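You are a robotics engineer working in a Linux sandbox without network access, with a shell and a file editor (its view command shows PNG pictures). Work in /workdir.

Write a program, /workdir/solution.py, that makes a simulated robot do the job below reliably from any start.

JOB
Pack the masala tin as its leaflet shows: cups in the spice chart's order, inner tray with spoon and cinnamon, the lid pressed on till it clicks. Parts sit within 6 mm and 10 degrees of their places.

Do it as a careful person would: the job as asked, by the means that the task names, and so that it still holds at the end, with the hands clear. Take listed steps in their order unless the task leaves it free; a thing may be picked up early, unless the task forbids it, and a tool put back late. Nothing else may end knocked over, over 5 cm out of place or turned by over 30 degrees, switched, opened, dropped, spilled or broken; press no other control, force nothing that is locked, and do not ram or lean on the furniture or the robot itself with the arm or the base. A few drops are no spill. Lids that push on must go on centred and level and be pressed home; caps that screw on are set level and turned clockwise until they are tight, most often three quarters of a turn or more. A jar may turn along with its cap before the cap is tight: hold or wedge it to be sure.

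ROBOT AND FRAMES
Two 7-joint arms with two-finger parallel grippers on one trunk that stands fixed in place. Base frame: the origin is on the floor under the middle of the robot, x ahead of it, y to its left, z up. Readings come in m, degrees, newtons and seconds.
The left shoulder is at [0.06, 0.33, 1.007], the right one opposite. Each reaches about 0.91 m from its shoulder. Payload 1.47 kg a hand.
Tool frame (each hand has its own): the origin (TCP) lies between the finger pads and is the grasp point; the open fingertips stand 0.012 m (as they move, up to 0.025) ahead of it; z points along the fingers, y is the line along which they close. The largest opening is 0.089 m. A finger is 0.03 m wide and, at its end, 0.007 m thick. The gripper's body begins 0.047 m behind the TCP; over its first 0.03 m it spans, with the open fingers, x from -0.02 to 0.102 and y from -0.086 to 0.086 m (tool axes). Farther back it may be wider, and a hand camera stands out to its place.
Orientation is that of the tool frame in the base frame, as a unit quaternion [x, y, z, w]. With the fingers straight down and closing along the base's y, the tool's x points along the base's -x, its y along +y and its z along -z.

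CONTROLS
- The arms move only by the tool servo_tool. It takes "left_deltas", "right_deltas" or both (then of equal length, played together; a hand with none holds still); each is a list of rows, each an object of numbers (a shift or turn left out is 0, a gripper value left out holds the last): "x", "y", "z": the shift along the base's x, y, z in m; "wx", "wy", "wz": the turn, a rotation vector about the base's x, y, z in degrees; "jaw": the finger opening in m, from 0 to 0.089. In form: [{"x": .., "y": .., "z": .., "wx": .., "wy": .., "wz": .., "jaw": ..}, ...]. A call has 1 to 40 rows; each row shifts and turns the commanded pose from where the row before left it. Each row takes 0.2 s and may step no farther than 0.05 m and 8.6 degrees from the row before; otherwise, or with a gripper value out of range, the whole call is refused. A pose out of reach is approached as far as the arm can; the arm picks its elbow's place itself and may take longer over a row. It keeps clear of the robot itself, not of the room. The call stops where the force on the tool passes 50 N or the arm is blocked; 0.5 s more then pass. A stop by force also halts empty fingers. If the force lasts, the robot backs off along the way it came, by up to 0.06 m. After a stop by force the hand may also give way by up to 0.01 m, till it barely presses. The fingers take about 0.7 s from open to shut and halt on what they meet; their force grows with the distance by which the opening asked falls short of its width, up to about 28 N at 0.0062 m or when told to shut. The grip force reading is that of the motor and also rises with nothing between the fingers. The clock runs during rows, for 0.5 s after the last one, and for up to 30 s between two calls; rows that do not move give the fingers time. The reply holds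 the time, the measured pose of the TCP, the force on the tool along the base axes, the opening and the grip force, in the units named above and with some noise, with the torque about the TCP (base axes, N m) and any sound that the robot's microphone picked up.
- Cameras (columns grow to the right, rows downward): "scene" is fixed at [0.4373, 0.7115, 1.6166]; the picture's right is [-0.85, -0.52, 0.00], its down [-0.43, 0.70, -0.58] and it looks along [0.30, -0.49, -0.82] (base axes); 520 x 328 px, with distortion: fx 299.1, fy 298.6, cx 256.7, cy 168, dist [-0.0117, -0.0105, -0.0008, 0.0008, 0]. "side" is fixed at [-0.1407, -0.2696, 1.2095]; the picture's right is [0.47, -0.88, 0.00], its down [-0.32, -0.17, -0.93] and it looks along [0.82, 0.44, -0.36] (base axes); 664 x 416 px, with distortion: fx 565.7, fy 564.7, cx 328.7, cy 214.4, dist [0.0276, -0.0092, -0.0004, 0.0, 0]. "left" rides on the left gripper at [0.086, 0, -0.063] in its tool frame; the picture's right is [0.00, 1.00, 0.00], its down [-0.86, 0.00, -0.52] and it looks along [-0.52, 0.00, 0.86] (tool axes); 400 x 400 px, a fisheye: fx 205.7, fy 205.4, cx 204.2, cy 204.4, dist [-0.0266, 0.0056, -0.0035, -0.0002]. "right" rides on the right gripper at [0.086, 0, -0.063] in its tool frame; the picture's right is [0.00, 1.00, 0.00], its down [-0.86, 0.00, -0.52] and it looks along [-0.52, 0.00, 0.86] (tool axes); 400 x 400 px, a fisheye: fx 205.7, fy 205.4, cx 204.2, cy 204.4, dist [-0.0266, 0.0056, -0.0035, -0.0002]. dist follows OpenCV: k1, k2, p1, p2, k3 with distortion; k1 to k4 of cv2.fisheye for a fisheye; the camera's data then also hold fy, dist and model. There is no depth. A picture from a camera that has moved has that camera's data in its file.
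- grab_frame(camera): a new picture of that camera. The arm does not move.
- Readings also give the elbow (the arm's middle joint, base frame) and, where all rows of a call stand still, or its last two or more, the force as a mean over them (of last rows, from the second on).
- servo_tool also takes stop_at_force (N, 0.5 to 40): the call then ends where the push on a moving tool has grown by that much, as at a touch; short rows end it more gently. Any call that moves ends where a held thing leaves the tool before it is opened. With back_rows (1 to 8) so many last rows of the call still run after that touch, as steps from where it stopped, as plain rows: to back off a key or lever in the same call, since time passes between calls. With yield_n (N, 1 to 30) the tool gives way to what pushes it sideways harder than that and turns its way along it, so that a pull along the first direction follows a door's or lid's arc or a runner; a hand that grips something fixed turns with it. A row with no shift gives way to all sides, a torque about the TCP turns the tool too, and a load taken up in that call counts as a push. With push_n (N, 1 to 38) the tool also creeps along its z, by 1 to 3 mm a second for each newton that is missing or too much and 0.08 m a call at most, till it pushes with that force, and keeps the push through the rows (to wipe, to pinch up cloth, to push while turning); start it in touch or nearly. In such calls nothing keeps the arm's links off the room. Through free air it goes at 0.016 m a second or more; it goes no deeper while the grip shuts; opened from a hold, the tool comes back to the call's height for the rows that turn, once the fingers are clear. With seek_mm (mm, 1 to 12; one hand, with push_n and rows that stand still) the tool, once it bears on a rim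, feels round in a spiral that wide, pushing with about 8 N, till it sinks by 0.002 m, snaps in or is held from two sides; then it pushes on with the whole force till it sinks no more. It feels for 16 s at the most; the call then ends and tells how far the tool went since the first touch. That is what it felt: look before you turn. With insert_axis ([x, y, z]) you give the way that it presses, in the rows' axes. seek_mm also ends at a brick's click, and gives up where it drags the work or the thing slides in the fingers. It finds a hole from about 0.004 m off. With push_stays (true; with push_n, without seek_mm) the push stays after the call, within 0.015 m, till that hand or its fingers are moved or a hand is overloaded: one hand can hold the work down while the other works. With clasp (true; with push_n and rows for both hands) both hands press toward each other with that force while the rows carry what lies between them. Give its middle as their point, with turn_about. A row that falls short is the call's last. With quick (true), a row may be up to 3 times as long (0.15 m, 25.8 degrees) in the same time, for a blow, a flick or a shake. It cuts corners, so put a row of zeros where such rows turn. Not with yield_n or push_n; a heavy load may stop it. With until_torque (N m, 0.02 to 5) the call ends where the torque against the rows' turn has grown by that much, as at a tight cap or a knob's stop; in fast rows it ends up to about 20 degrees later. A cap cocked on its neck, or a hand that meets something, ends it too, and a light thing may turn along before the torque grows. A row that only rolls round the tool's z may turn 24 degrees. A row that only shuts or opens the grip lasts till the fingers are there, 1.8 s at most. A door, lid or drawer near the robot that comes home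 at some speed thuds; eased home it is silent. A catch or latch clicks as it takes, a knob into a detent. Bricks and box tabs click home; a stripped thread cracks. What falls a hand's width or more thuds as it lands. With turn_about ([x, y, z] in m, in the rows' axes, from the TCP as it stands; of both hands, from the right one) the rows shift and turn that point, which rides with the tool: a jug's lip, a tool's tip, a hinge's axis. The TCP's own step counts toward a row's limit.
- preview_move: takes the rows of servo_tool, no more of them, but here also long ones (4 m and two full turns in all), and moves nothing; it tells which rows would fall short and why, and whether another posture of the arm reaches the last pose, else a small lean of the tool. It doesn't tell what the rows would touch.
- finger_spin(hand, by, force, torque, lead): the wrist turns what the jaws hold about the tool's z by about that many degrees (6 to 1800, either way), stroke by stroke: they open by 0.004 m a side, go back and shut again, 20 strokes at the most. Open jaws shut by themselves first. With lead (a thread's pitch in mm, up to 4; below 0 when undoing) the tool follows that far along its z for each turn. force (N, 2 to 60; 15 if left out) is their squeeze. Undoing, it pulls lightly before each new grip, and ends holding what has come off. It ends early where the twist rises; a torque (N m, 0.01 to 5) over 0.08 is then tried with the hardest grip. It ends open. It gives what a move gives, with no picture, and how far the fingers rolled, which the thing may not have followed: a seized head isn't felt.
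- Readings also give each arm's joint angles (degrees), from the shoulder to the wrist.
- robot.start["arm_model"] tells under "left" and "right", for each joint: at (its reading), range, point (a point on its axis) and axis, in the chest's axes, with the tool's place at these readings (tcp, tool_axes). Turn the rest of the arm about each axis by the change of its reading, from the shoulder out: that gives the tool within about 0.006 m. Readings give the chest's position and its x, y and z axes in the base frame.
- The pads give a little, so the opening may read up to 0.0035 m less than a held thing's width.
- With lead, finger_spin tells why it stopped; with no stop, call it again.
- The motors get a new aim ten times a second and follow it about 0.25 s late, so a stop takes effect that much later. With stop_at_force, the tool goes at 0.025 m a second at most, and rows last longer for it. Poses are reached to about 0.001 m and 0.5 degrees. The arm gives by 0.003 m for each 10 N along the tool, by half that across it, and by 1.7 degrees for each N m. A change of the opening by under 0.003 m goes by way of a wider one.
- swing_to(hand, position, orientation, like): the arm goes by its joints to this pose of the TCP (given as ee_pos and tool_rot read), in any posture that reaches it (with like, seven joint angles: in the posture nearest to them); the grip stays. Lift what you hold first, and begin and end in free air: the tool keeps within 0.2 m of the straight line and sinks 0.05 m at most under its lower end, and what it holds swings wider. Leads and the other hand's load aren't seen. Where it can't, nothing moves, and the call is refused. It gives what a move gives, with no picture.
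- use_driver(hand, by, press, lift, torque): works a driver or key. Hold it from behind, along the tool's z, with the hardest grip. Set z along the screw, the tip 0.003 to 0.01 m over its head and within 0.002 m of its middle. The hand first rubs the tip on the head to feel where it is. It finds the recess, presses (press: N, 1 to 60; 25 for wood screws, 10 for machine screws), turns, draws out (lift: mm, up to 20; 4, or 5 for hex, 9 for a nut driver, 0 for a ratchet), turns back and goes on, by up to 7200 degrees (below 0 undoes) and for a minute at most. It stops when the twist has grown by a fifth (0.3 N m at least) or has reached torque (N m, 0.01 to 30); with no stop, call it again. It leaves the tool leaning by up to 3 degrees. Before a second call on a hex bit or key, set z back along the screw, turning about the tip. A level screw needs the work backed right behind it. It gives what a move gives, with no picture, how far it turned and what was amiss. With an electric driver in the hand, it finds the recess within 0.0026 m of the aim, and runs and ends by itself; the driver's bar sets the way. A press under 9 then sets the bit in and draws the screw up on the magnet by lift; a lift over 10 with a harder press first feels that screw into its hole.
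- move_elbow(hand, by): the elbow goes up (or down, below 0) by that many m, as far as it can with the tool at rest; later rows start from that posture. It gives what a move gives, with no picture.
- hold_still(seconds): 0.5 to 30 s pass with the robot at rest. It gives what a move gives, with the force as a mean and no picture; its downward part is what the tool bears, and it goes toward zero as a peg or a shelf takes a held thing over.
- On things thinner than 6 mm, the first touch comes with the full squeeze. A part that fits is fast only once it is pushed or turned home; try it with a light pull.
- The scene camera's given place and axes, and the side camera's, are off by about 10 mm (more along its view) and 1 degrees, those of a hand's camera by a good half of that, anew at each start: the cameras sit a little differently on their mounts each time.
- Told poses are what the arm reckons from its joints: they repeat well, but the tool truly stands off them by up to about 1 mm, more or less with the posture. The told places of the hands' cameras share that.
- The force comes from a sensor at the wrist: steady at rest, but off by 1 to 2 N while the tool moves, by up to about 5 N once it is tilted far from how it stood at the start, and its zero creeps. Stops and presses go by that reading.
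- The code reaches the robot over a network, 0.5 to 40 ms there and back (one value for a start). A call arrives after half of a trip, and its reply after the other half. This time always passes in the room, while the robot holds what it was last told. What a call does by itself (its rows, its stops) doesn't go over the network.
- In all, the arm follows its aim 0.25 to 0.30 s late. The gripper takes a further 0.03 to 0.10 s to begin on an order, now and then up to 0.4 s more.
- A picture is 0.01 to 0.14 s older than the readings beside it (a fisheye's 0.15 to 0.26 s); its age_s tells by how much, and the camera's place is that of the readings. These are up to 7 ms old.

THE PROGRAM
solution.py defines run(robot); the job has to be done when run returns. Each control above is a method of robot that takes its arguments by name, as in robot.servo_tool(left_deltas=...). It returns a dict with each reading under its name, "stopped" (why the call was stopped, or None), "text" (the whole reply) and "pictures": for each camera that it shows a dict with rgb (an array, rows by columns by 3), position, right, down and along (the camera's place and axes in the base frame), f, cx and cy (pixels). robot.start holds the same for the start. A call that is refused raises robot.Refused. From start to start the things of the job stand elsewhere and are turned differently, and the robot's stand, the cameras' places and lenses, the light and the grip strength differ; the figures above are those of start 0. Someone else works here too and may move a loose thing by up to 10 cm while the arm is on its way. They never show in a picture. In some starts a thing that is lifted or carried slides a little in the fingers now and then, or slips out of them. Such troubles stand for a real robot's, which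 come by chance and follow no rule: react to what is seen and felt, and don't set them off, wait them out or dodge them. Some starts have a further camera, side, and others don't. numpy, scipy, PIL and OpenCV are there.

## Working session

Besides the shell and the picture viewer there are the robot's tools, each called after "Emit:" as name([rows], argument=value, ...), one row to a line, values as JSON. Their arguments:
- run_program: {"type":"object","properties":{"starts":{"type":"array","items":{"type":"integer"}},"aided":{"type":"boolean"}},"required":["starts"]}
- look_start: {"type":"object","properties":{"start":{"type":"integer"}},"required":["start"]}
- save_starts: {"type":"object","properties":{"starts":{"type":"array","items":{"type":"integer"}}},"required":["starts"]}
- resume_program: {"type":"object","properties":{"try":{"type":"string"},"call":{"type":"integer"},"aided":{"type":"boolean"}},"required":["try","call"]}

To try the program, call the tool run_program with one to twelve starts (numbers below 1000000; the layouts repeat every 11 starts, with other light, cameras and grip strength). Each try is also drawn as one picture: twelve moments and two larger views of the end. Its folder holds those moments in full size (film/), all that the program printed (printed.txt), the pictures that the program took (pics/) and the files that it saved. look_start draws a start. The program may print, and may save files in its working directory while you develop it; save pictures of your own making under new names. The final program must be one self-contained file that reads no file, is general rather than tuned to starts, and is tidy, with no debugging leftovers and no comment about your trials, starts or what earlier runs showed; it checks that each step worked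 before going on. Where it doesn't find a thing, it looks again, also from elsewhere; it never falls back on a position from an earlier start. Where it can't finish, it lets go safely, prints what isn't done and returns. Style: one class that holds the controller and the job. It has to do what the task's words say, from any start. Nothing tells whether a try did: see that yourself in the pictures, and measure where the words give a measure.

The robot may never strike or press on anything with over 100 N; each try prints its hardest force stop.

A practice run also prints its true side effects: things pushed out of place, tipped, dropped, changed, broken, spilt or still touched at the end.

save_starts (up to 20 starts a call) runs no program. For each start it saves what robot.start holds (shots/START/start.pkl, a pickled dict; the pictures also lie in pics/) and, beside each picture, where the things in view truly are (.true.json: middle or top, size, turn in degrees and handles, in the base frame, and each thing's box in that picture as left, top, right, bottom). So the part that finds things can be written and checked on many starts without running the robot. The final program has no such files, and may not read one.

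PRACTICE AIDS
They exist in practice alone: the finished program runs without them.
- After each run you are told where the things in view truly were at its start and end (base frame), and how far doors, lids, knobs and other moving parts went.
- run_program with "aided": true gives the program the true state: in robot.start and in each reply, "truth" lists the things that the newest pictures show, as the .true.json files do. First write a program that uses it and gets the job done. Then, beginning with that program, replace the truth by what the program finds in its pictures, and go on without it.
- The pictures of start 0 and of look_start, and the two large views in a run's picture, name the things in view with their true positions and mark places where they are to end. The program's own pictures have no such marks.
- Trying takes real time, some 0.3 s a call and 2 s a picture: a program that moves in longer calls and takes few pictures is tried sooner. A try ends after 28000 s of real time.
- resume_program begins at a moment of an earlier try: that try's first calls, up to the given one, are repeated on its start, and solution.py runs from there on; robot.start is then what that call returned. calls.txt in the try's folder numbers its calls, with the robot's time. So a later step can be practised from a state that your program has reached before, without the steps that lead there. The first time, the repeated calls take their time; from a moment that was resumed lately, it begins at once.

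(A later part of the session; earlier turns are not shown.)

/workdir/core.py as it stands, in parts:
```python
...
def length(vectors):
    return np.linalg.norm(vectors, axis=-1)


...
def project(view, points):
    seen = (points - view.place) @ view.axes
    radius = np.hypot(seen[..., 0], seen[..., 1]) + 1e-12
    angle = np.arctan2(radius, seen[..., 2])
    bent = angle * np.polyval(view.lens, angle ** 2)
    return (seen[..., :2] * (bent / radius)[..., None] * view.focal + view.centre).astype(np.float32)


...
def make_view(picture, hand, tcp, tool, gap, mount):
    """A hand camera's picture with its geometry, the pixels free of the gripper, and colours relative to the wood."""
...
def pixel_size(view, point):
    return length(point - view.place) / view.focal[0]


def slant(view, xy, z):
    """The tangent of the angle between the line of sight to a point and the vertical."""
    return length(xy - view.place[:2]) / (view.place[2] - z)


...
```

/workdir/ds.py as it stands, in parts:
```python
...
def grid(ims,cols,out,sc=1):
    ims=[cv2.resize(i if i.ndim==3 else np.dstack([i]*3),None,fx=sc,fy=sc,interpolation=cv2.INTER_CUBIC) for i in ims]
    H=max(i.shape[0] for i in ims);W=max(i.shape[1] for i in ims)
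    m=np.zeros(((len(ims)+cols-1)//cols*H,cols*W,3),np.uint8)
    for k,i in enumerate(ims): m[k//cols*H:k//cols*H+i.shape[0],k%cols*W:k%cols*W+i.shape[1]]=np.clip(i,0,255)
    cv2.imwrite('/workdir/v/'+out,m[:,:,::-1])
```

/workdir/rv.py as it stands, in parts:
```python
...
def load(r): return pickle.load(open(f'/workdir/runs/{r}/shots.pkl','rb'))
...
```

Emit:
run_program(starts=[1066,2167,3268,4369,5470,6571,7672,8773,9874,10975,12076,13177])

```text
start 1066: the program ran to its end; ended at 537 s after 269 calls; force stops 0; side effects: none; picture: runs/026_start1066/film.png
truly, at the start (base frame, m): masala tin middle [0.735, 0.16, 0.771], turned -104.0 degrees; salt cup middle [0.558, -0.11, 0.758], turned -99.0 degrees; turmeric cup middle [0.591, 0.4, 0.758], turned -102.0 degrees; mustard seed cup middle [0.57, 0.3, 0.758], turned -84.0 degrees; chilli powder cup middle [0.566, 0.063, 0.758], turned -93.0 degrees; cardamom cup middle [0.573, 0.515, 0.758], turned -94.0 degrees; clove cup middle [0.548, -0.218, 0.758], turned -87.0 degrees; coriander seed cup middle [0.779, 0.538, 0.758], turned -92.0 degrees; inner tray middle [0.754, 0.387, 0.749], turned -81.0 degrees; spice spoon middle [0.725, -0.226, 0.745], turned -60.0 degrees; cinnamon stick middle [0.576, -0.307, 0.746], turned -90.0 degrees; masala tin lid middle [0.77, -0.076, 0.759], turned -88.0 degrees
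truly, at the end (base frame, m): masala tin middle [0.735, 0.16, 0.771], turned -104.0 degrees; salt cup middle [0.735, 0.159, 0.762], turned -73.0 degrees; turmeric cup middle [0.793, 0.16, 0.762], turned -106.0 degrees; mustard seed cup middle [0.762, 0.209, 0.762], turned -29.0 degrees; chilli powder cup middle [0.706, 0.21, 0.762], turned -126.0 degrees; cardamom cup middle [0.678, 0.16, 0.762], turned -110.0 degrees; clove cup middle [0.706, 0.11, 0.762], turned 26.0 degrees; coriander seed cup middle [0.764, 0.109, 0.762], turned -168.0 degrees; inner tray middle [0.736, 0.16, 0.789], turned -90.0 degrees; spice spoon middle [0.736, 0.202, 0.788], turned -90.0 degrees; cinnamon stick middle [0.735, 0.118, 0.789], turned -90.0 degrees; masala tin lid middle [0.735, 0.16, 0.81], turned -72.0 degrees; masala leaflet middle [0.991, 0.324, 0.873], turned -85.0 degrees
Taking it up anew: the mustard slipped out of the fingers.
Taking it up anew: the cinnamon slipped out of the fingers.
The tin is packed and its lid has clicked.

start 2167: the program ran to its end; ended at 487 s after 234 calls; force stops 0; side effects: none; picture: runs/026_start2167/film.png
truly, at the start (base frame, m): masala tin middle [0.706, 0.155, 0.771], turned -97.0 degrees; salt cup middle [0.579, -0.148, 0.758], turned -80.0 degrees; turmeric cup middle [0.582, 0.409, 0.758], turned -75.0 degrees; mustard seed cup middle [0.595, 0.323, 0.758], turned -72.0 degrees; chilli powder cup middle [0.613, -0.006, 0.758], turned -87.0 degrees; cardamom cup middle [0.558, 0.54, 0.758], turned -63.0 degrees; clove cup middle [0.573, -0.232, 0.758], turned -73.0 degrees; coriander seed cup middle [0.735, 0.549, 0.758], turned -84.0 degrees; inner tray middle [0.758, 0.388, 0.749], turned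 -97.0 degrees; spice spoon middle [0.73, -0.221, 0.745], turned -116.0 degrees; cinnamon stick middle [0.598, -0.315, 0.746], turned -114.0 degrees; masala tin lid middle [0.772, -0.073, 0.759], turned -91.0 degrees
truly, at the end (base frame, m): masala tin middle [0.708, 0.154, 0.771], turned -97.0 degrees; salt cup middle [0.707, 0.155, 0.762], turned -50.0 degrees; turmeric cup middle [0.764, 0.155, 0.762], turned -80.0 degrees; mustard seed cup middle [0.736, 0.204, 0.762], turned -13.0 degrees; chilli powder cup middle [0.679, 0.205, 0.762], turned -115.0 degrees; cardamom cup middle [0.649, 0.155, 0.762], turned -84.0 degrees; clove cup middle [0.679, 0.104, 0.762], turned 36.0 degrees; coriander seed cup middle [0.737, 0.106, 0.762], turned -167.0 degrees; inner tray middle [0.708, 0.156, 0.789], turned -88.0 degrees; spice spoon middle [0.705, 0.198, 0.788], turned -87.0 degrees; cinnamon stick middle [0.708, 0.114, 0.789], turned -87.0 degrees; masala tin lid middle [0.708, 0.154, 0.81], turned -75.0 degrees
The tin is packed and its lid has clicked.

start 3268: the program ran to its end; ended at 503 s after 241 calls; force stops 0; side effects: none; picture: runs/026_start3268/film.png
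truly, at the start (base frame, m): masala tin middle [0.702, 0.151, 0.771], turned -83.0 degrees; salt cup middle [0.583, -0.11, 0.758], turned -105.0 degrees; turmeric cup middle [0.611, 0.403, 0.758], turned -102.0 degrees; mustard seed cup middle [0.561, 0.317, 0.758], turned -100.0 degrees; chilli powder cup middle [0.601, -0.008, 0.758], turned -105.0 degrees; cardamom cup middle [0.602, 0.515, 0.758], turned -78.0 degrees; clove cup middle [0.564, -0.241, 0.758], turned -98.0 degrees; coriander seed cup middle [0.758, 0.531, 0.758], turned -107.0 degrees; inner tray middle [0.789, 0.376, 0.749], turned -79.0 degrees; spice spoon middle [0.73, -0.234, 0.745], turned -103.0 degrees; cinnamon stick middle [0.75, -0.306, 0.746], turned -105.0 degrees; masala tin lid middle [0.777, -0.083, 0.759], turned -94.0 degrees
truly, at the end (base frame, m): masala tin middle [0.704, 0.151, 0.771], turned -83.0 degrees; salt cup middle [0.703, 0.151, 0.762], turned -84.0 degrees; turmeric cup middle [0.761, 0.151, 0.762], turned -107.0 degrees; mustard seed cup middle [0.733, 0.201, 0.762], turned -41.0 degrees; chilli powder cup middle [0.675, 0.2, 0.762], turned -132.0 degrees; cardamom cup middle [0.647, 0.152, 0.762], turned -99.0 degrees; clove cup middle [0.675, 0.101, 0.762], turned 16.0 degrees; coriander seed cup middle [0.733, 0.101, 0.762], turned 177.0 degrees; inner tray middle [0.705, 0.152, 0.789], turned -90.0 degrees; spice spoon middle [0.705, 0.195, 0.788], turned -89.0 degrees; cinnamon stick middle [0.706, 0.112, 0.789], turned -89.0 degrees; masala tin lid middle [0.704, 0.151, 0.81], turned -80.0 degrees
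The tin is packed and its lid has clicked.

start 4369: the program ran to its end; ended at 532 s after 248 calls; force stops 0; side effects: none; picture: runs/026_start4369/film.png
truly, at the start (base frame, m): masala tin middle [0.754, 0.169, 0.771], turned -89.0 degrees; salt cup middle [0.65, -0.109, 0.758], turned -111.0 degrees; turmeric cup middle [0.581, 0.429, 0.758], turned -73.0 degrees; mustard seed cup middle [0.55, 0.339, 0.758], turned -79.0 degrees; chilli powder cup middle [0.598, 0.061, 0.758], turned -59.0 degrees; cardamom cup middle [0.602, 0.552, 0.758], turned -114.0 degrees; clove cup middle [0.565, -0.202, 0.758], turned -98.0 degrees; coriander seed cup middle [0.692, 0.519, 0.758], turned -80.0 degrees; inner tray middle [0.742, 0.363, 0.749], turned -90.0 degrees; spice spoon middle [0.655, -0.221, 0.745], turned -119.0 degrees; cinnamon stick middle [0.63, -0.303, 0.746], turned -83.0 degrees; masala tin lid middle [0.802, -0.074, 0.759], turned -86.0 degrees
truly, at the end (base frame, m): masala tin middle [0.754, 0.168, 0.771], turned -89.0 degrees; salt cup middle [0.753, 0.167, 0.762], turned -84.0 degrees; turmeric cup middle [0.811, 0.166, 0.762], turned -82.0 degrees; mustard seed cup middle [0.783, 0.217, 0.762], turned -20.0 degrees; chilli powder cup middle [0.726, 0.218, 0.762], turned -96.0 degrees; cardamom cup middle [0.696, 0.168, 0.762], turned -140.0 degrees; clove cup middle [0.726, 0.118, 0.762], turned 14.0 degrees; coriander seed cup middle [0.782, 0.117, 0.762], turned -159.0 degrees; inner tray middle [0.754, 0.168, 0.789], turned -91.0 degrees; spice spoon middle [0.755, 0.208, 0.788], turned -90.0 degrees; cinnamon stick middle [0.754, 0.125, 0.789], turned -91.0 degrees; masala tin lid middle [0.754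, 0.168, 0.81], turned -56.0 degrees
The tin is packed and its lid has clicked.

start 5470: the program ran to its end; ended at 527 s after 253 calls; force stops 0; side effects: none; picture: runs/026_start5470/film.png
truly, at the start (base frame, m): masala tin middle [0.747, 0.14, 0.771], turned -101.0 degrees; salt cup middle [0.585, -0.143, 0.758], turned -104.0 degrees; turmeric cup middle [0.595, 0.422, 0.758], turned -109.0 degrees; mustard seed cup middle [0.579, 0.222, 0.758], turned -99.0 degrees; chilli powder cup middle [0.614, -0.034, 0.758], turned -91.0 degrees; cardamom cup middle [0.576, 0.519, 0.758], turned -90.0 degrees; clove cup middle [0.614, -0.267, 0.758], turned -58.0 degrees; coriander seed cup middle [0.813, 0.497, 0.758], turned -103.0 degrees; inner tray middle [0.768, 0.353, 0.749], turned -93.0 degrees; spice spoon middle [0.747, -0.223, 0.745], turned -82.0 degrees; cinnamon stick middle [0.723, -0.324, 0.746], turned -84.0 degrees; masala tin lid middle [0.785, -0.088, 0.759], turned -90.0 degrees
truly, at the end (base frame, m): masala tin middle [0.748, 0.139, 0.771], turned -101.0 degrees; salt cup middle [0.747, 0.139, 0.762], turned -80.0 degrees; turmeric cup middle [0.806, 0.139, 0.762], turned -116.0 degrees; mustard seed cup middle [0.777, 0.189, 0.762], turned -29.0 degrees; chilli powder cup middle [0.719, 0.19, 0.762], turned -119.0 degrees; cardamom cup middle [0.689, 0.14, 0.762], turned -107.0 degrees; clove cup middle [0.719, 0.089, 0.762], turned 62.0 degrees; coriander seed cup middle [0.776, 0.089, 0.762], turned -172.0 degrees; inner tray middle [0.748, 0.138, 0.789], turned -91.0 degrees; spice spoon middle [0.75, 0.179, 0.788], turned -90.0 degrees; cinnamon stick middle [0.747, 0.095, 0.789], turned -91.0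 degrees; masala tin lid middle [0.748, 0.139, 0.81], turned -63.0 degrees; masala leaflet middle [0.991, 0.35, 0.873], turned -88.0 degrees
The tin is packed and its lid has clicked.

start 6571: the program ran to its end; ended at 539 s after 262 calls; force stops 0; side effects: none; picture: runs/026_start6571/film.png
truly, at the start (base frame, m): masala tin middle [0.688, 0.145, 0.771], turned -77.0 degrees; salt cup middle [0.594, -0.14, 0.758], turned -69.0 degrees; turmeric cup middle [0.578, 0.389, 0.758], turned -91.0 degrees; mustard seed cup middle [0.562, 0.306, 0.758], turned -90.0 degrees; chilli powder cup middle [0.574, -0.035, 0.758], turned -77.0 degrees; cardamom cup middle [0.558, 0.501, 0.758], turned -112.0 degrees; clove cup middle [0.599, -0.269, 0.758], turned -68.0 degrees; coriander seed cup middle [0.656, 0.561, 0.758], turned -111.0 degrees; inner tray middle [0.755, 0.377, 0.749], turned -91.0 degrees; spice spoon middle [0.73, -0.23, 0.745], turned -92.0 degrees; cinnamon stick middle [0.757, -0.316, 0.746], turned -101.0 degrees; masala tin lid middle [0.761, -0.091, 0.759], turned -88.0 degrees
truly, at the end (base frame, m): masala tin middle [0.689, 0.145, 0.771], turned -77.0 degrees; salt cup middle [0.69, 0.144, 0.762], turned -54.0 degrees; turmeric cup middle [0.746, 0.143, 0.762], turned -105.0 degrees; mustard seed cup middle [0.718, 0.193, 0.762], turned -47.0 degrees; chilli powder cup middle [0.66, 0.195, 0.762], turned -100.0 degrees; cardamom cup middle [0.63, 0.144, 0.762], turned -137.0 degrees; clove cup middle [0.66, 0.094, 0.762], turned 54.0 degrees; coriander seed cup middle [0.718, 0.096, 0.762], turned -178.0 degrees; inner tray middle [0.689, 0.144, 0.789], turned -89.0 degrees; spice spoon middle [0.688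, 0.186, 0.788], turned -89.0 degrees; cinnamon stick middle [0.689, 0.103, 0.789], turned -89.0 degrees; masala tin lid middle [0.689, 0.145, 0.81], turned -74.0 degrees
Taking it up anew: the fingers missed the coriander.
Taking it up anew: the spoon slipped out of the fingers.
The tin is packed and its lid has clicked.

start 7672: the program ran to its end; ended at 525 s after 253 calls; force stops 0; side effects: none; picture: runs/026_start7672/film.png
truly, at the start (base frame, m): masala tin middle [0.728, 0.147, 0.771], turned -81.0 degrees; salt cup middle [0.563, -0.144, 0.758], turned -102.0 degrees; turmeric cup middle [0.597, 0.422, 0.758], turned -90.0 degrees; mustard seed cup middle [0.567, 0.228, 0.758], turned -88.0 degrees; chilli powder cup middle [0.593, -0.065, 0.758], turned -89.0 degrees; cardamom cup middle [0.59, 0.556, 0.758], turned -65.0 degrees; clove cup middle [0.577, -0.232, 0.758], turned -89.0 degrees; coriander seed cup middle [0.766, 0.574, 0.758], turned -75.0 degrees; inner tray middle [0.772, 0.376, 0.749], turned -80.0 degrees; spice spoon middle [0.741, -0.219, 0.745], turned -93.0 degrees; cinnamon stick middle [0.688, -0.329, 0.746], turned -86.0 degrees; masala tin lid middle [0.747, -0.075, 0.759], turned -83.0 degrees
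truly, at the end (base frame, m): masala tin middle [0.729, 0.147, 0.771], turned -81.0 degrees; salt cup middle [0.728, 0.145, 0.762], turned -77.0 degrees; turmeric cup middle [0.786, 0.146, 0.762], turned -104.0 degrees; mustard seed cup middle [0.757, 0.195, 0.762], turned -13.0 degrees; chilli powder cup middle [0.7, 0.196, 0.762], turned -97.0 degrees; cardamom cup middle [0.671, 0.145, 0.762], turned -88.0 degrees; clove cup middle [0.698, 0.097, 0.762], turned 28.0 degrees; coriander seed cup middle [0.756, 0.097, 0.762], turned -156.0 degrees; inner tray middle [0.73, 0.145, 0.789], turned -90.0 degrees; spice spoon middle [0.729, 0.186, 0.788], turned -90.0 degrees; cinnamon stick middle [0.729, 0.103, 0.789], turned -89.0 degrees; masala tin lid middle [0.729, 0.147, 0.81], turned -68.0 degrees
Taking it up anew: the spoon slipped out of the fingers.
The tin is packed and its lid has clicked.

start 8773: the program ran to its end; ended at 501 s after 245 calls; force stops 0; side effects: none; picture: runs/026_start8773/film.png
truly, at the start (base frame, m): masala tin middle [0.69, 0.134, 0.771], turned -73.0 degrees; salt cup middle [0.594, -0.125, 0.758], turned -105.0 degrees; turmeric cup middle [0.633, 0.415, 0.758], turned -100.0 degrees; mustard seed cup middle [0.555, 0.303, 0.758], turned -79.0 degrees; chilli powder cup middle [0.573, -0.04, 0.758], turned -81.0 degrees; cardamom cup middle [0.586, 0.555, 0.758], turned -64.0 degrees; clove cup middle [0.581, -0.249, 0.758], turned -61.0 degrees; coriander seed cup middle [0.691, 0.578, 0.758], turned -65.0 degrees; inner tray middle [0.774, 0.376, 0.749], turned -95.0 degrees; spice spoon middle [0.727, -0.233, 0.745], turned -102.0 degrees; cinnamon stick middle [0.703, -0.325, 0.746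], turned -89.0 degrees; masala tin lid middle [0.775, -0.09, 0.759], turned -90.0 degrees
truly, at the end (base frame, m): masala tin middle [0.69, 0.134, 0.771], turned -73.0 degrees; salt cup middle [0.69, 0.135, 0.762], turned -85.0 degrees; turmeric cup middle [0.749, 0.134, 0.762], turned -108.0 degrees; mustard seed cup middle [0.719, 0.184, 0.762], turned -10.0 degrees; chilli powder cup middle [0.661, 0.185, 0.762], turned -104.0 degrees; cardamom cup middle [0.633, 0.134, 0.762], turned -87.0 degrees; clove cup middle [0.661, 0.085, 0.762], turned 55.0 degrees; coriander seed cup middle [0.718, 0.085, 0.762], turned -146.0 degrees; inner tray middle [0.691, 0.134, 0.789], turned -90.0 degrees; spice spoon middle [0.69, 0.176, 0.788], turned -89.0 degrees; cinnamon stick middle [0.69, 0.093, 0.789], turned -89.0 degrees; masala tin lid middle [0.69, 0.134, 0.81], turned -77.0 degrees
The tin is packed and its lid has clicked.

start 9874: the program ran to its end; ended at 493 s after 237 calls; force stops 0; side effects: none; picture: runs/026_start9874/film.png
truly, at the start (base frame, m): masala tin middle [0.748, 0.141, 0.771], turned -82.0 degrees; salt cup middle [0.548, -0.15, 0.758], turned -83.0 degrees; turmeric cup middle [0.563, 0.407, 0.758], turned -107.0 degrees; mustard seed cup middle [0.592, 0.297, 0.758], turned -64.0 degrees; chilli powder cup middle [0.571, 0.069, 0.758], turned -86.0 degrees; cardamom cup middle [0.569, 0.513, 0.758], turned -104.0 degrees; clove cup middle [0.637, -0.138, 0.758], turned -73.0 degrees; coriander seed cup middle [0.707, 0.58, 0.758], turned -124.0 degrees; inner tray middle [0.782, 0.35, 0.749], turned -88.0 degrees; spice spoon middle [0.639, -0.234, 0.745], turned -96.0 degrees; cinnamon stick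 middle [0.771, -0.228, 0.746], turned -100.0 degrees; masala tin lid middle [0.795, -0.093, 0.759], turned -88.0 degrees
truly, at the end (base frame, m): masala tin middle [0.748, 0.141, 0.771], turned -82.0 degrees; salt cup middle [0.747, 0.141, 0.762], turned -50.0 degrees; turmeric cup middle [0.805, 0.141, 0.762], turned -112.0 degrees; mustard seed cup middle [0.779, 0.191, 0.762], turned -6.0 degrees; chilli powder cup middle [0.719, 0.191, 0.762], turned -119.0 degrees; cardamom cup middle [0.69, 0.141, 0.762], turned -122.0 degrees; clove cup middle [0.719, 0.091, 0.762], turned 23.0 degrees; coriander seed cup middle [0.775, 0.094, 0.762], turned 157.0 degrees; inner tray middle [0.748, 0.14, 0.789], turned -91.0 degrees; spice spoon middle [0.749, 0.18, 0.788], turned -91.0 degrees; cinnamon stick middle [0.746, 0.097, 0.789], turned -91.0 degrees; masala tin lid middle [0.748, 0.141, 0.81], turned -60.0 degrees
The tin is packed and its lid has clicked.

start 10975: the program ran to its end; ended at 498 s after 240 calls; force stops 0; side effects: none; picture: runs/026_start10975/film.png
truly, at the start (base frame, m): masala tin middle [0.697, 0.125, 0.771], turned -96.0 degrees; salt cup middle [0.551, -0.108, 0.758], turned -96.0 degrees; turmeric cup middle [0.558, 0.412, 0.758], turned -105.0 degrees; mustard seed cup middle [0.598, 0.275, 0.758], turned -60.0 degrees; chilli powder cup middle [0.596, -0.022, 0.758], turned -87.0 degrees; cardamom cup middle [0.585, 0.52, 0.758], turned -89.0 degrees; clove cup middle [0.561, -0.188, 0.758], turned -80.0 degrees; coriander seed cup middle [0.705, 0.552, 0.758], turned -66.0 degrees; inner tray middle [0.78, 0.333, 0.749], turned -91.0 degrees; spice spoon middle [0.831, -0.236, 0.745],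 turned -54.0 degrees; cinnamon stick middle [0.689, -0.297, 0.746], turned -123.0 degrees; masala tin lid middle [0.74, -0.088, 0.759], turned -93.0 degrees
truly, at the end (base frame, m): masala tin middle [0.698, 0.124, 0.771], turned -95.0 degrees; salt cup middle [0.697, 0.124, 0.762], turned -73.0 degrees; turmeric cup middle [0.754, 0.123, 0.762], turned -111.0 degrees; mustard seed cup middle [0.727, 0.173, 0.762], turned 6.0 degrees; chilli powder cup middle [0.668, 0.174, 0.762], turned -113.0 degrees; cardamom cup middle [0.64, 0.123, 0.762], turned -107.0 degrees; clove cup middle [0.669, 0.073, 0.762], turned 23.0 degrees; coriander seed cup middle [0.727, 0.073, 0.762], turned -144.0 degrees; inner tray middle [0.7, 0.124, 0.789], turned -90.0 degrees; spice spoon middle [0.7, 0.166, 0.788], turned -90.0 degrees; cinnamon stick middle [0.698, 0.082, 0.789], turned -90.0 degrees; masala tin lid middle [0.698, 0.124, 0.81], turned -79.0 degrees; masala leaflet middle [0.989, 0.341, 0.873], turned -88.0 degrees
The tin is packed and its lid has clicked.

start 12076: the program ran to its end; ended at 208 s after 107 calls; force stops 0; side effects: none; picture: runs/026_start12076/film.png
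truly, at the start (base frame, m): masala tin middle [0.732, 0.152, 0.771], turned -80.0 degrees; salt cup middle [0.592, -0.129, 0.758], turned -96.0 degrees; turmeric cup middle [0.588, 0.424, 0.758], turned -111.0 degrees; mustard seed cup middle [0.578, 0.282, 0.758], turned -96.0 degrees; chilli powder cup middle [0.573, -0.011, 0.758], turned -74.0 degrees; cardamom cup middle [0.579, 0.548, 0.758], turned -123.0 degrees; clove cup middle [0.621, -0.241, 0.758], turned -94.0 degrees; coriander seed cup middle [0.685, 0.52, 0.758], turned -72.0 degrees; inner tray middle [0.733, 0.359, 0.749], turned -90.0 degrees; spice spoon middle [0.752, -0.228, 0.745], turned -79.0 degrees; cinnamon stick middle [0.721, -0.296, 0.746], turned -85.0 degrees; masala tin lid middle [0.783, -0.085, 0.759], turned -96.0 degrees
truly, at the end (base frame, m): masala tin middle [0.732, 0.152, 0.771], turned -80.0 degrees; salt cup middle [0.592, -0.129, 0.758], turned -96.0 degrees; turmeric cup middle [0.635, 0.25, 0.767], turned 122.0 degrees; mustard seed cup middle [0.761, 0.201, 0.762], turned -30.0 degrees; chilli powder cup middle [0.704, 0.203, 0.762], turned -100.0 degrees; cardamom cup middle [0.579, 0.548, 0.758], turned -123.0 degrees; clove cup middle [0.621, -0.241, 0.758], turned -94.0 degrees; coriander seed cup middle [0.685, 0.52, 0.758], turned -72.0 degrees; inner tray middle [0.733, 0.359, 0.749], turned -90.0 degrees; spice spoon middle [0.752, -0.228, 0.745], turned -79.0 degrees; cinnamon stick middle [0.721, -0.296, 0.746], turned -85.0 degrees; masala tin lid middle [0.783, -0.085, 0.759], turned -96.0 degrees
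Taking it up anew: the turmeric slipped out of the fingers.
Stopped: the turmeric is nowhere to be seen. Not in place: turmeric, salt, coriander, clove, cardamom, tray, cinnamon, spoon, lid.

start 13177: the program ran to its end; ended at 505 s after 247 calls; force stops 0; side effects: none; picture: runs/026_start13177/film.png
truly, at the start (base frame, m): masala tin middle [0.735, 0.16, 0.771], turned -104.0 degrees; salt cup middle [0.558, -0.11, 0.758], turned -99.0 degrees; turmeric cup middle [0.591, 0.4, 0.758], turned -102.0 degrees; mustard seed cup middle [0.57, 0.3, 0.758], turned -84.0 degrees; chilli powder cup middle [0.566, 0.063, 0.758], turned -93.0 degrees; cardamom cup middle [0.573, 0.515, 0.758], turned -94.0 degrees; clove cup middle [0.548, -0.218, 0.758], turned -87.0 degrees; coriander seed cup middle [0.779, 0.538, 0.758], turned -92.0 degrees; inner tray middle [0.754, 0.387, 0.749], turned -81.0 degrees; spice spoon middle [0.725, -0.226, 0.745], turned -60.0 degrees; cinnamon stick middle [0.576, -0.307, 0.746], turned -90.0 degrees; masala tin lid middle [0.77, -0.076, 0.759], turned -88.0 degrees
truly, at the end (base frame, m): masala tin middle [0.736, 0.16, 0.771], turned -103.0 degrees; salt cup middle [0.735, 0.159, 0.762], turned -73.0 degrees; turmeric cup middle [0.793, 0.159, 0.762], turned -102.0 degrees; mustard seed cup middle [0.768, 0.208, 0.762], turned -16.0 degrees; chilli powder cup middle [0.706, 0.209, 0.762], turned -126.0 degrees; cardamom cup middle [0.678, 0.16, 0.762], turned -109.0 degrees; clove cup middle [0.706, 0.11, 0.762], turned 26.0 degrees; coriander seed cup middle [0.764, 0.109, 0.762], turned -168.0 degrees; inner tray middle [0.735, 0.161, 0.789], turned -89.0 degrees; spice spoon middle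 [0.735, 0.202, 0.788], turned -89.0 degrees; cinnamon stick middle [0.735, 0.118, 0.789], turned -89.0 degrees; masala tin lid middle [0.736, 0.16, 0.81], turned -73.0 degrees; masala leaflet middle [0.991, 0.324, 0.873], turned -85.0 degrees
Taking it up anew: the fingers missed the turmeric.
The tin is packed and its lid has clicked.
```

```bash
cd /workdir && ls runs/026_start12076/pics/*.png | xargs -n1 basename | tr '\n' ' '; echo; sed -n 56,72p runs/026_start12076/calls.txt | tr '\n' ';'; python3 - <<'E'
import glob,cv2
from ds import grid
fs=sorted(glob.glob('runs/026_start12076/pics/*.png'))
import numpy as np
from PIL import Image
ims=[np.array(Image.open(f).convert('RGB')) for f in fs if Image.open(f).size==(400,400)]
print(len(ims))
grid(ims[-20:-16],4,'a.png')
E
cat ds.py
```

```text
000_left.png 000_right.png 000_scene.png 000_side.png 005_left.png 007_left.png 010_left.png 012_left.png 015_left.png 019_right.png 021_right.png 024_right.png 026_right.png 030_left.png 033_left.png 041_left.png 051_left.png 054_left.png 062_left.png 072_left.png 074_left.png 084_left.png 086_left.png 088_left.png 092_left.png 094_left.png 098_left.png 100_left.png 102_left.png 105_left.png 107_left.png 109_left.png 113_right.png 115_right.png 118_right.png 120_right.png 123_right.png 125_right.png 128_right.png 130_right.png 
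56 123.8 s grab_frame;57 126.8 s servo_tool;58 126.9 s grab_frame;59 129.2 s servo_tool;60 132.1 s servo_tool;61 133.7 s servo_tool;62 136.0 s servo_tool;63 138.6 s servo_tool;64 140.4 s servo_tool;65 141.9 s servo_tool;66 141.9 s grab_frame;67 144.2 s servo_tool;68 144.2 s grab_frame;69 146.3 s servo_tool;70 146.3 s grab_frame;71 150.4 s servo_tool;72 151.5 s servo_tool;38
import pickle,numpy as np,cv2
from scipy.spatial.transform import Rotation as Rot
np.set_printoptions(precision=4,suppress=True,linewidth=170)
def shots(st,run='004'): return pickle.load(open(f'/workdir/runs/{run}_start{st}/shots.pkl','rb'))
def grid(ims,cols,out,sc=1):
    ims=[cv2.resize(i if i.ndim==3 else np.dstack([i]*3),None,fx=sc,fy=sc,interpolation=cv2.INTER_CUBIC) for i in ims]
    H=max(i.shape[0] for i in ims);W=max(i.shape[1] for i in ims)
    m=np.zeros(((len(ims)+cols-1)//cols*H,cols*W,3),np.uint8)
    for k,i in enumerate(ims): m[k//cols*H:k//cols*H+i.shape[0],k%cols*W:k%cols*W+i.shape[1]]=np.clip(i,0,255)
    cv2.imwrite('/workdir/v/'+out,m[:,:,::-1])
```

View /workdir/v/a.png

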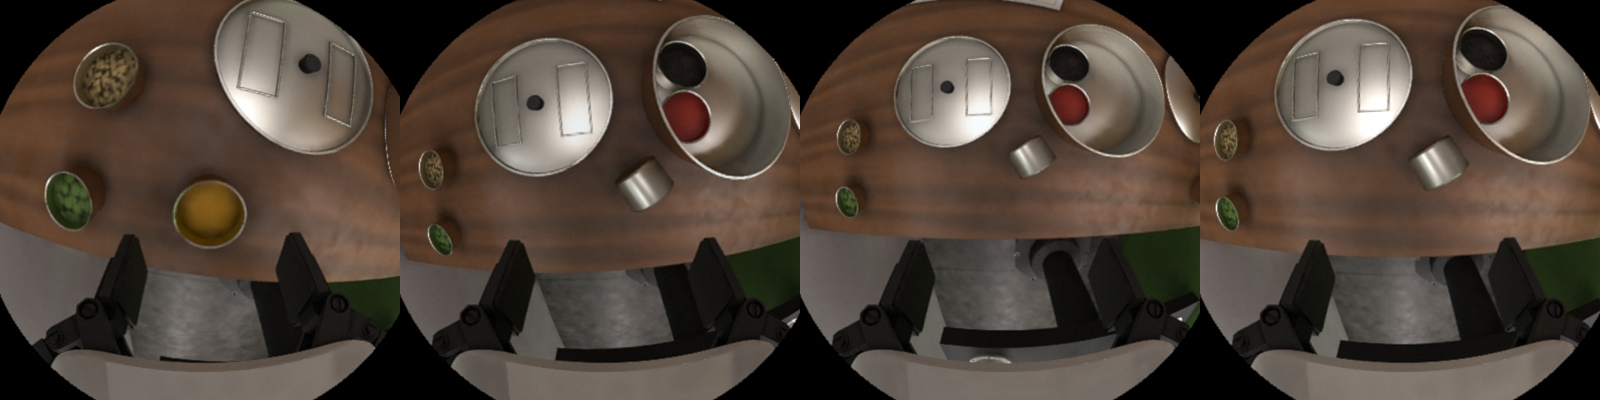

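```bash
cd /workdir && cat runs/026_start12076/pics/084_left.json | head -c 700; echo; cat > e15.py <<'E'
import glob,json,cv2,numpy as np
from PIL import Image
from ds import grid
from core import *
ims=[]; c=np.array([0.635,0.25,0.767])
for f in sorted(glob.glob('runs/026_start12076/pics/*.png'))[22:]:
    p=json.load(open(f[:-3]+'json')); p['rgb']=np.array(Image.open(f).convert('RGB'))
    v=make_view(p,'left',np.array([0,0,5.]),np.eye(3),0.08,np.zeros(6))
    q=project(v,c[None,None])[0,0]
    if length(q-200)>190 or slant(v,c[:2],c[2])>1.6: continue
    h=0.055/pixel_size(v,c); n=200; k=n/2/h
    ims.append(cv2.warpAffine((255*(p['rgb']/255.)**0.7).astype(np.uint8),np.float32([[k,0,n/2-q[0]*k],[0,k,n/2-q[1]*k]]),(n,n),flags=cv2.INTER_CUBIC))
    print(f[-12:],(v.place-c).round(2))
grid(ims,6,'a.png')
E
python3 e15.py; cat xp0.py xp.py
```

```text
{"position": [0.6955, 0.2827, 0.98], "right": [-0.071, -0.9975, -0.0015], "down": [-0.9431, 0.0667, 0.3258], "along": [-0.3249, 0.0245, -0.9455], "f": 205.7, "cx": 204.2, "cy": 204.4, "fy": 205.4, "dist": [-0.0266, 0.0056, -0.0035, -0.0002], "model": "fisheye", "age_s": 0.191}
086_left.png [0.04 0.03 0.26]
088_left.png [0.04 0.03 0.21]
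092_left.png [0.01 0.15 0.21]
094_left.png [0.   0.15 0.16]
098_left.png [ 0.02 -0.15  0.21]
100_left.png [ 0.02 -0.15  0.16]
102_left.png [0.04 0.27 0.26]
105_left.png [0.04 0.27 0.21]
107_left.png [ 0.04 -0.21  0.26]
109_left.png [ 0.04 -0.21  0.21]
def adopt(p, mounts):
    p.mounts = {h: np.array(m) / ([1e3] * 3 + [57.3] * 3) for h, m in mounts.items()}
    for cam in ('scene', 'side', 'left'):
        try: p.truth(p.real.grab_frame(camera=cam))
        except Exception: pass
    tin = np.array(p.T['tin']['centre'][:2])
    for n, t in p.T.items():
        xy = np.array(t['centre'][:2]); ins = n != 'tin' and length(xy - tin) < 0.08
        p.things[n] = SimpleNamespace(name=n, xy=xy, base=PARTS[n].seat if ins else TABLE, yaw=t['yaw'] + 90, upright=True, lost=False, rank=1, fit=SimpleNamespace(score=0))
def tell(p, what, *names):
    p.shoot(); tcp, tool = p.pose()
    print(what, (tcp * 1e3).round(1), 'gap', p.gap(), 'F', p.reply[p.hand + '_force'], 'foot', (p.foot() * 1e3).round(1) if p.held else '', [(n, p.T[n]['centre'], p.T[n]['tilt']) for n in names])
def XP(p):
    adopt(p, {'left': [-0.3, -0.8, -5.2, 0.2, -0.2, -0.6], 'right': [5.5, 5.1, -0.9, 0.3, 0.2, 0.4]})
    p.inspect()
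    cups = [n for n in CUPS if n in p.inside()]
    def state(): return np.array([p.things[n].xy for n in cups]) * 1e3, np.array([p.T[n]['centre'][:2] for n in cups]) * 1e3
    rng = np.random.default_rng(0); room = p.roomiest
    for n, d in [('salt', None), ('coriander', (-3, -3)), ('coriander', None), ('chilli', (-4, -3)), ('chilli', None), ('mustard', (0, 2)), ('turmeric', (2, 0)), ('turmeric', None), ('salt', (-5, 0)), ('salt', None), ('salt', (-2, -4)), ('salt', None)]:
        a, ta = state()
        p.roomiest = room if d is None else (lambda n: p.things[n].xy + np.array(d) / 1e3)
        want = (p.roomiest(n) - p.things[n].xy) * 1e3
        p.slide_cup(n); p.inspect(); b, tb = state(); i = cups.index(n)
        print(n, 'want', want, 'seen', (b - a)[i], 'true', (tb - ta)[i], 'others', np.delete(length(tb - ta), i), 'err now', (p.things[n].xy - p.goal(n)[0]) * 1e3)
    # pull the tin 8 cm
    p.can_pack = lambda names, spare, shift=0.0: length(shift) > 0.075
    p.draw_tin(); p.search('tin'); p.inspect(); b, tb = state(); print(p.things['tin'].xy * 1e3, p.T['tin'], p.pattern_turn, b - p.things['tin'].xy * 1e3); p.park()
```

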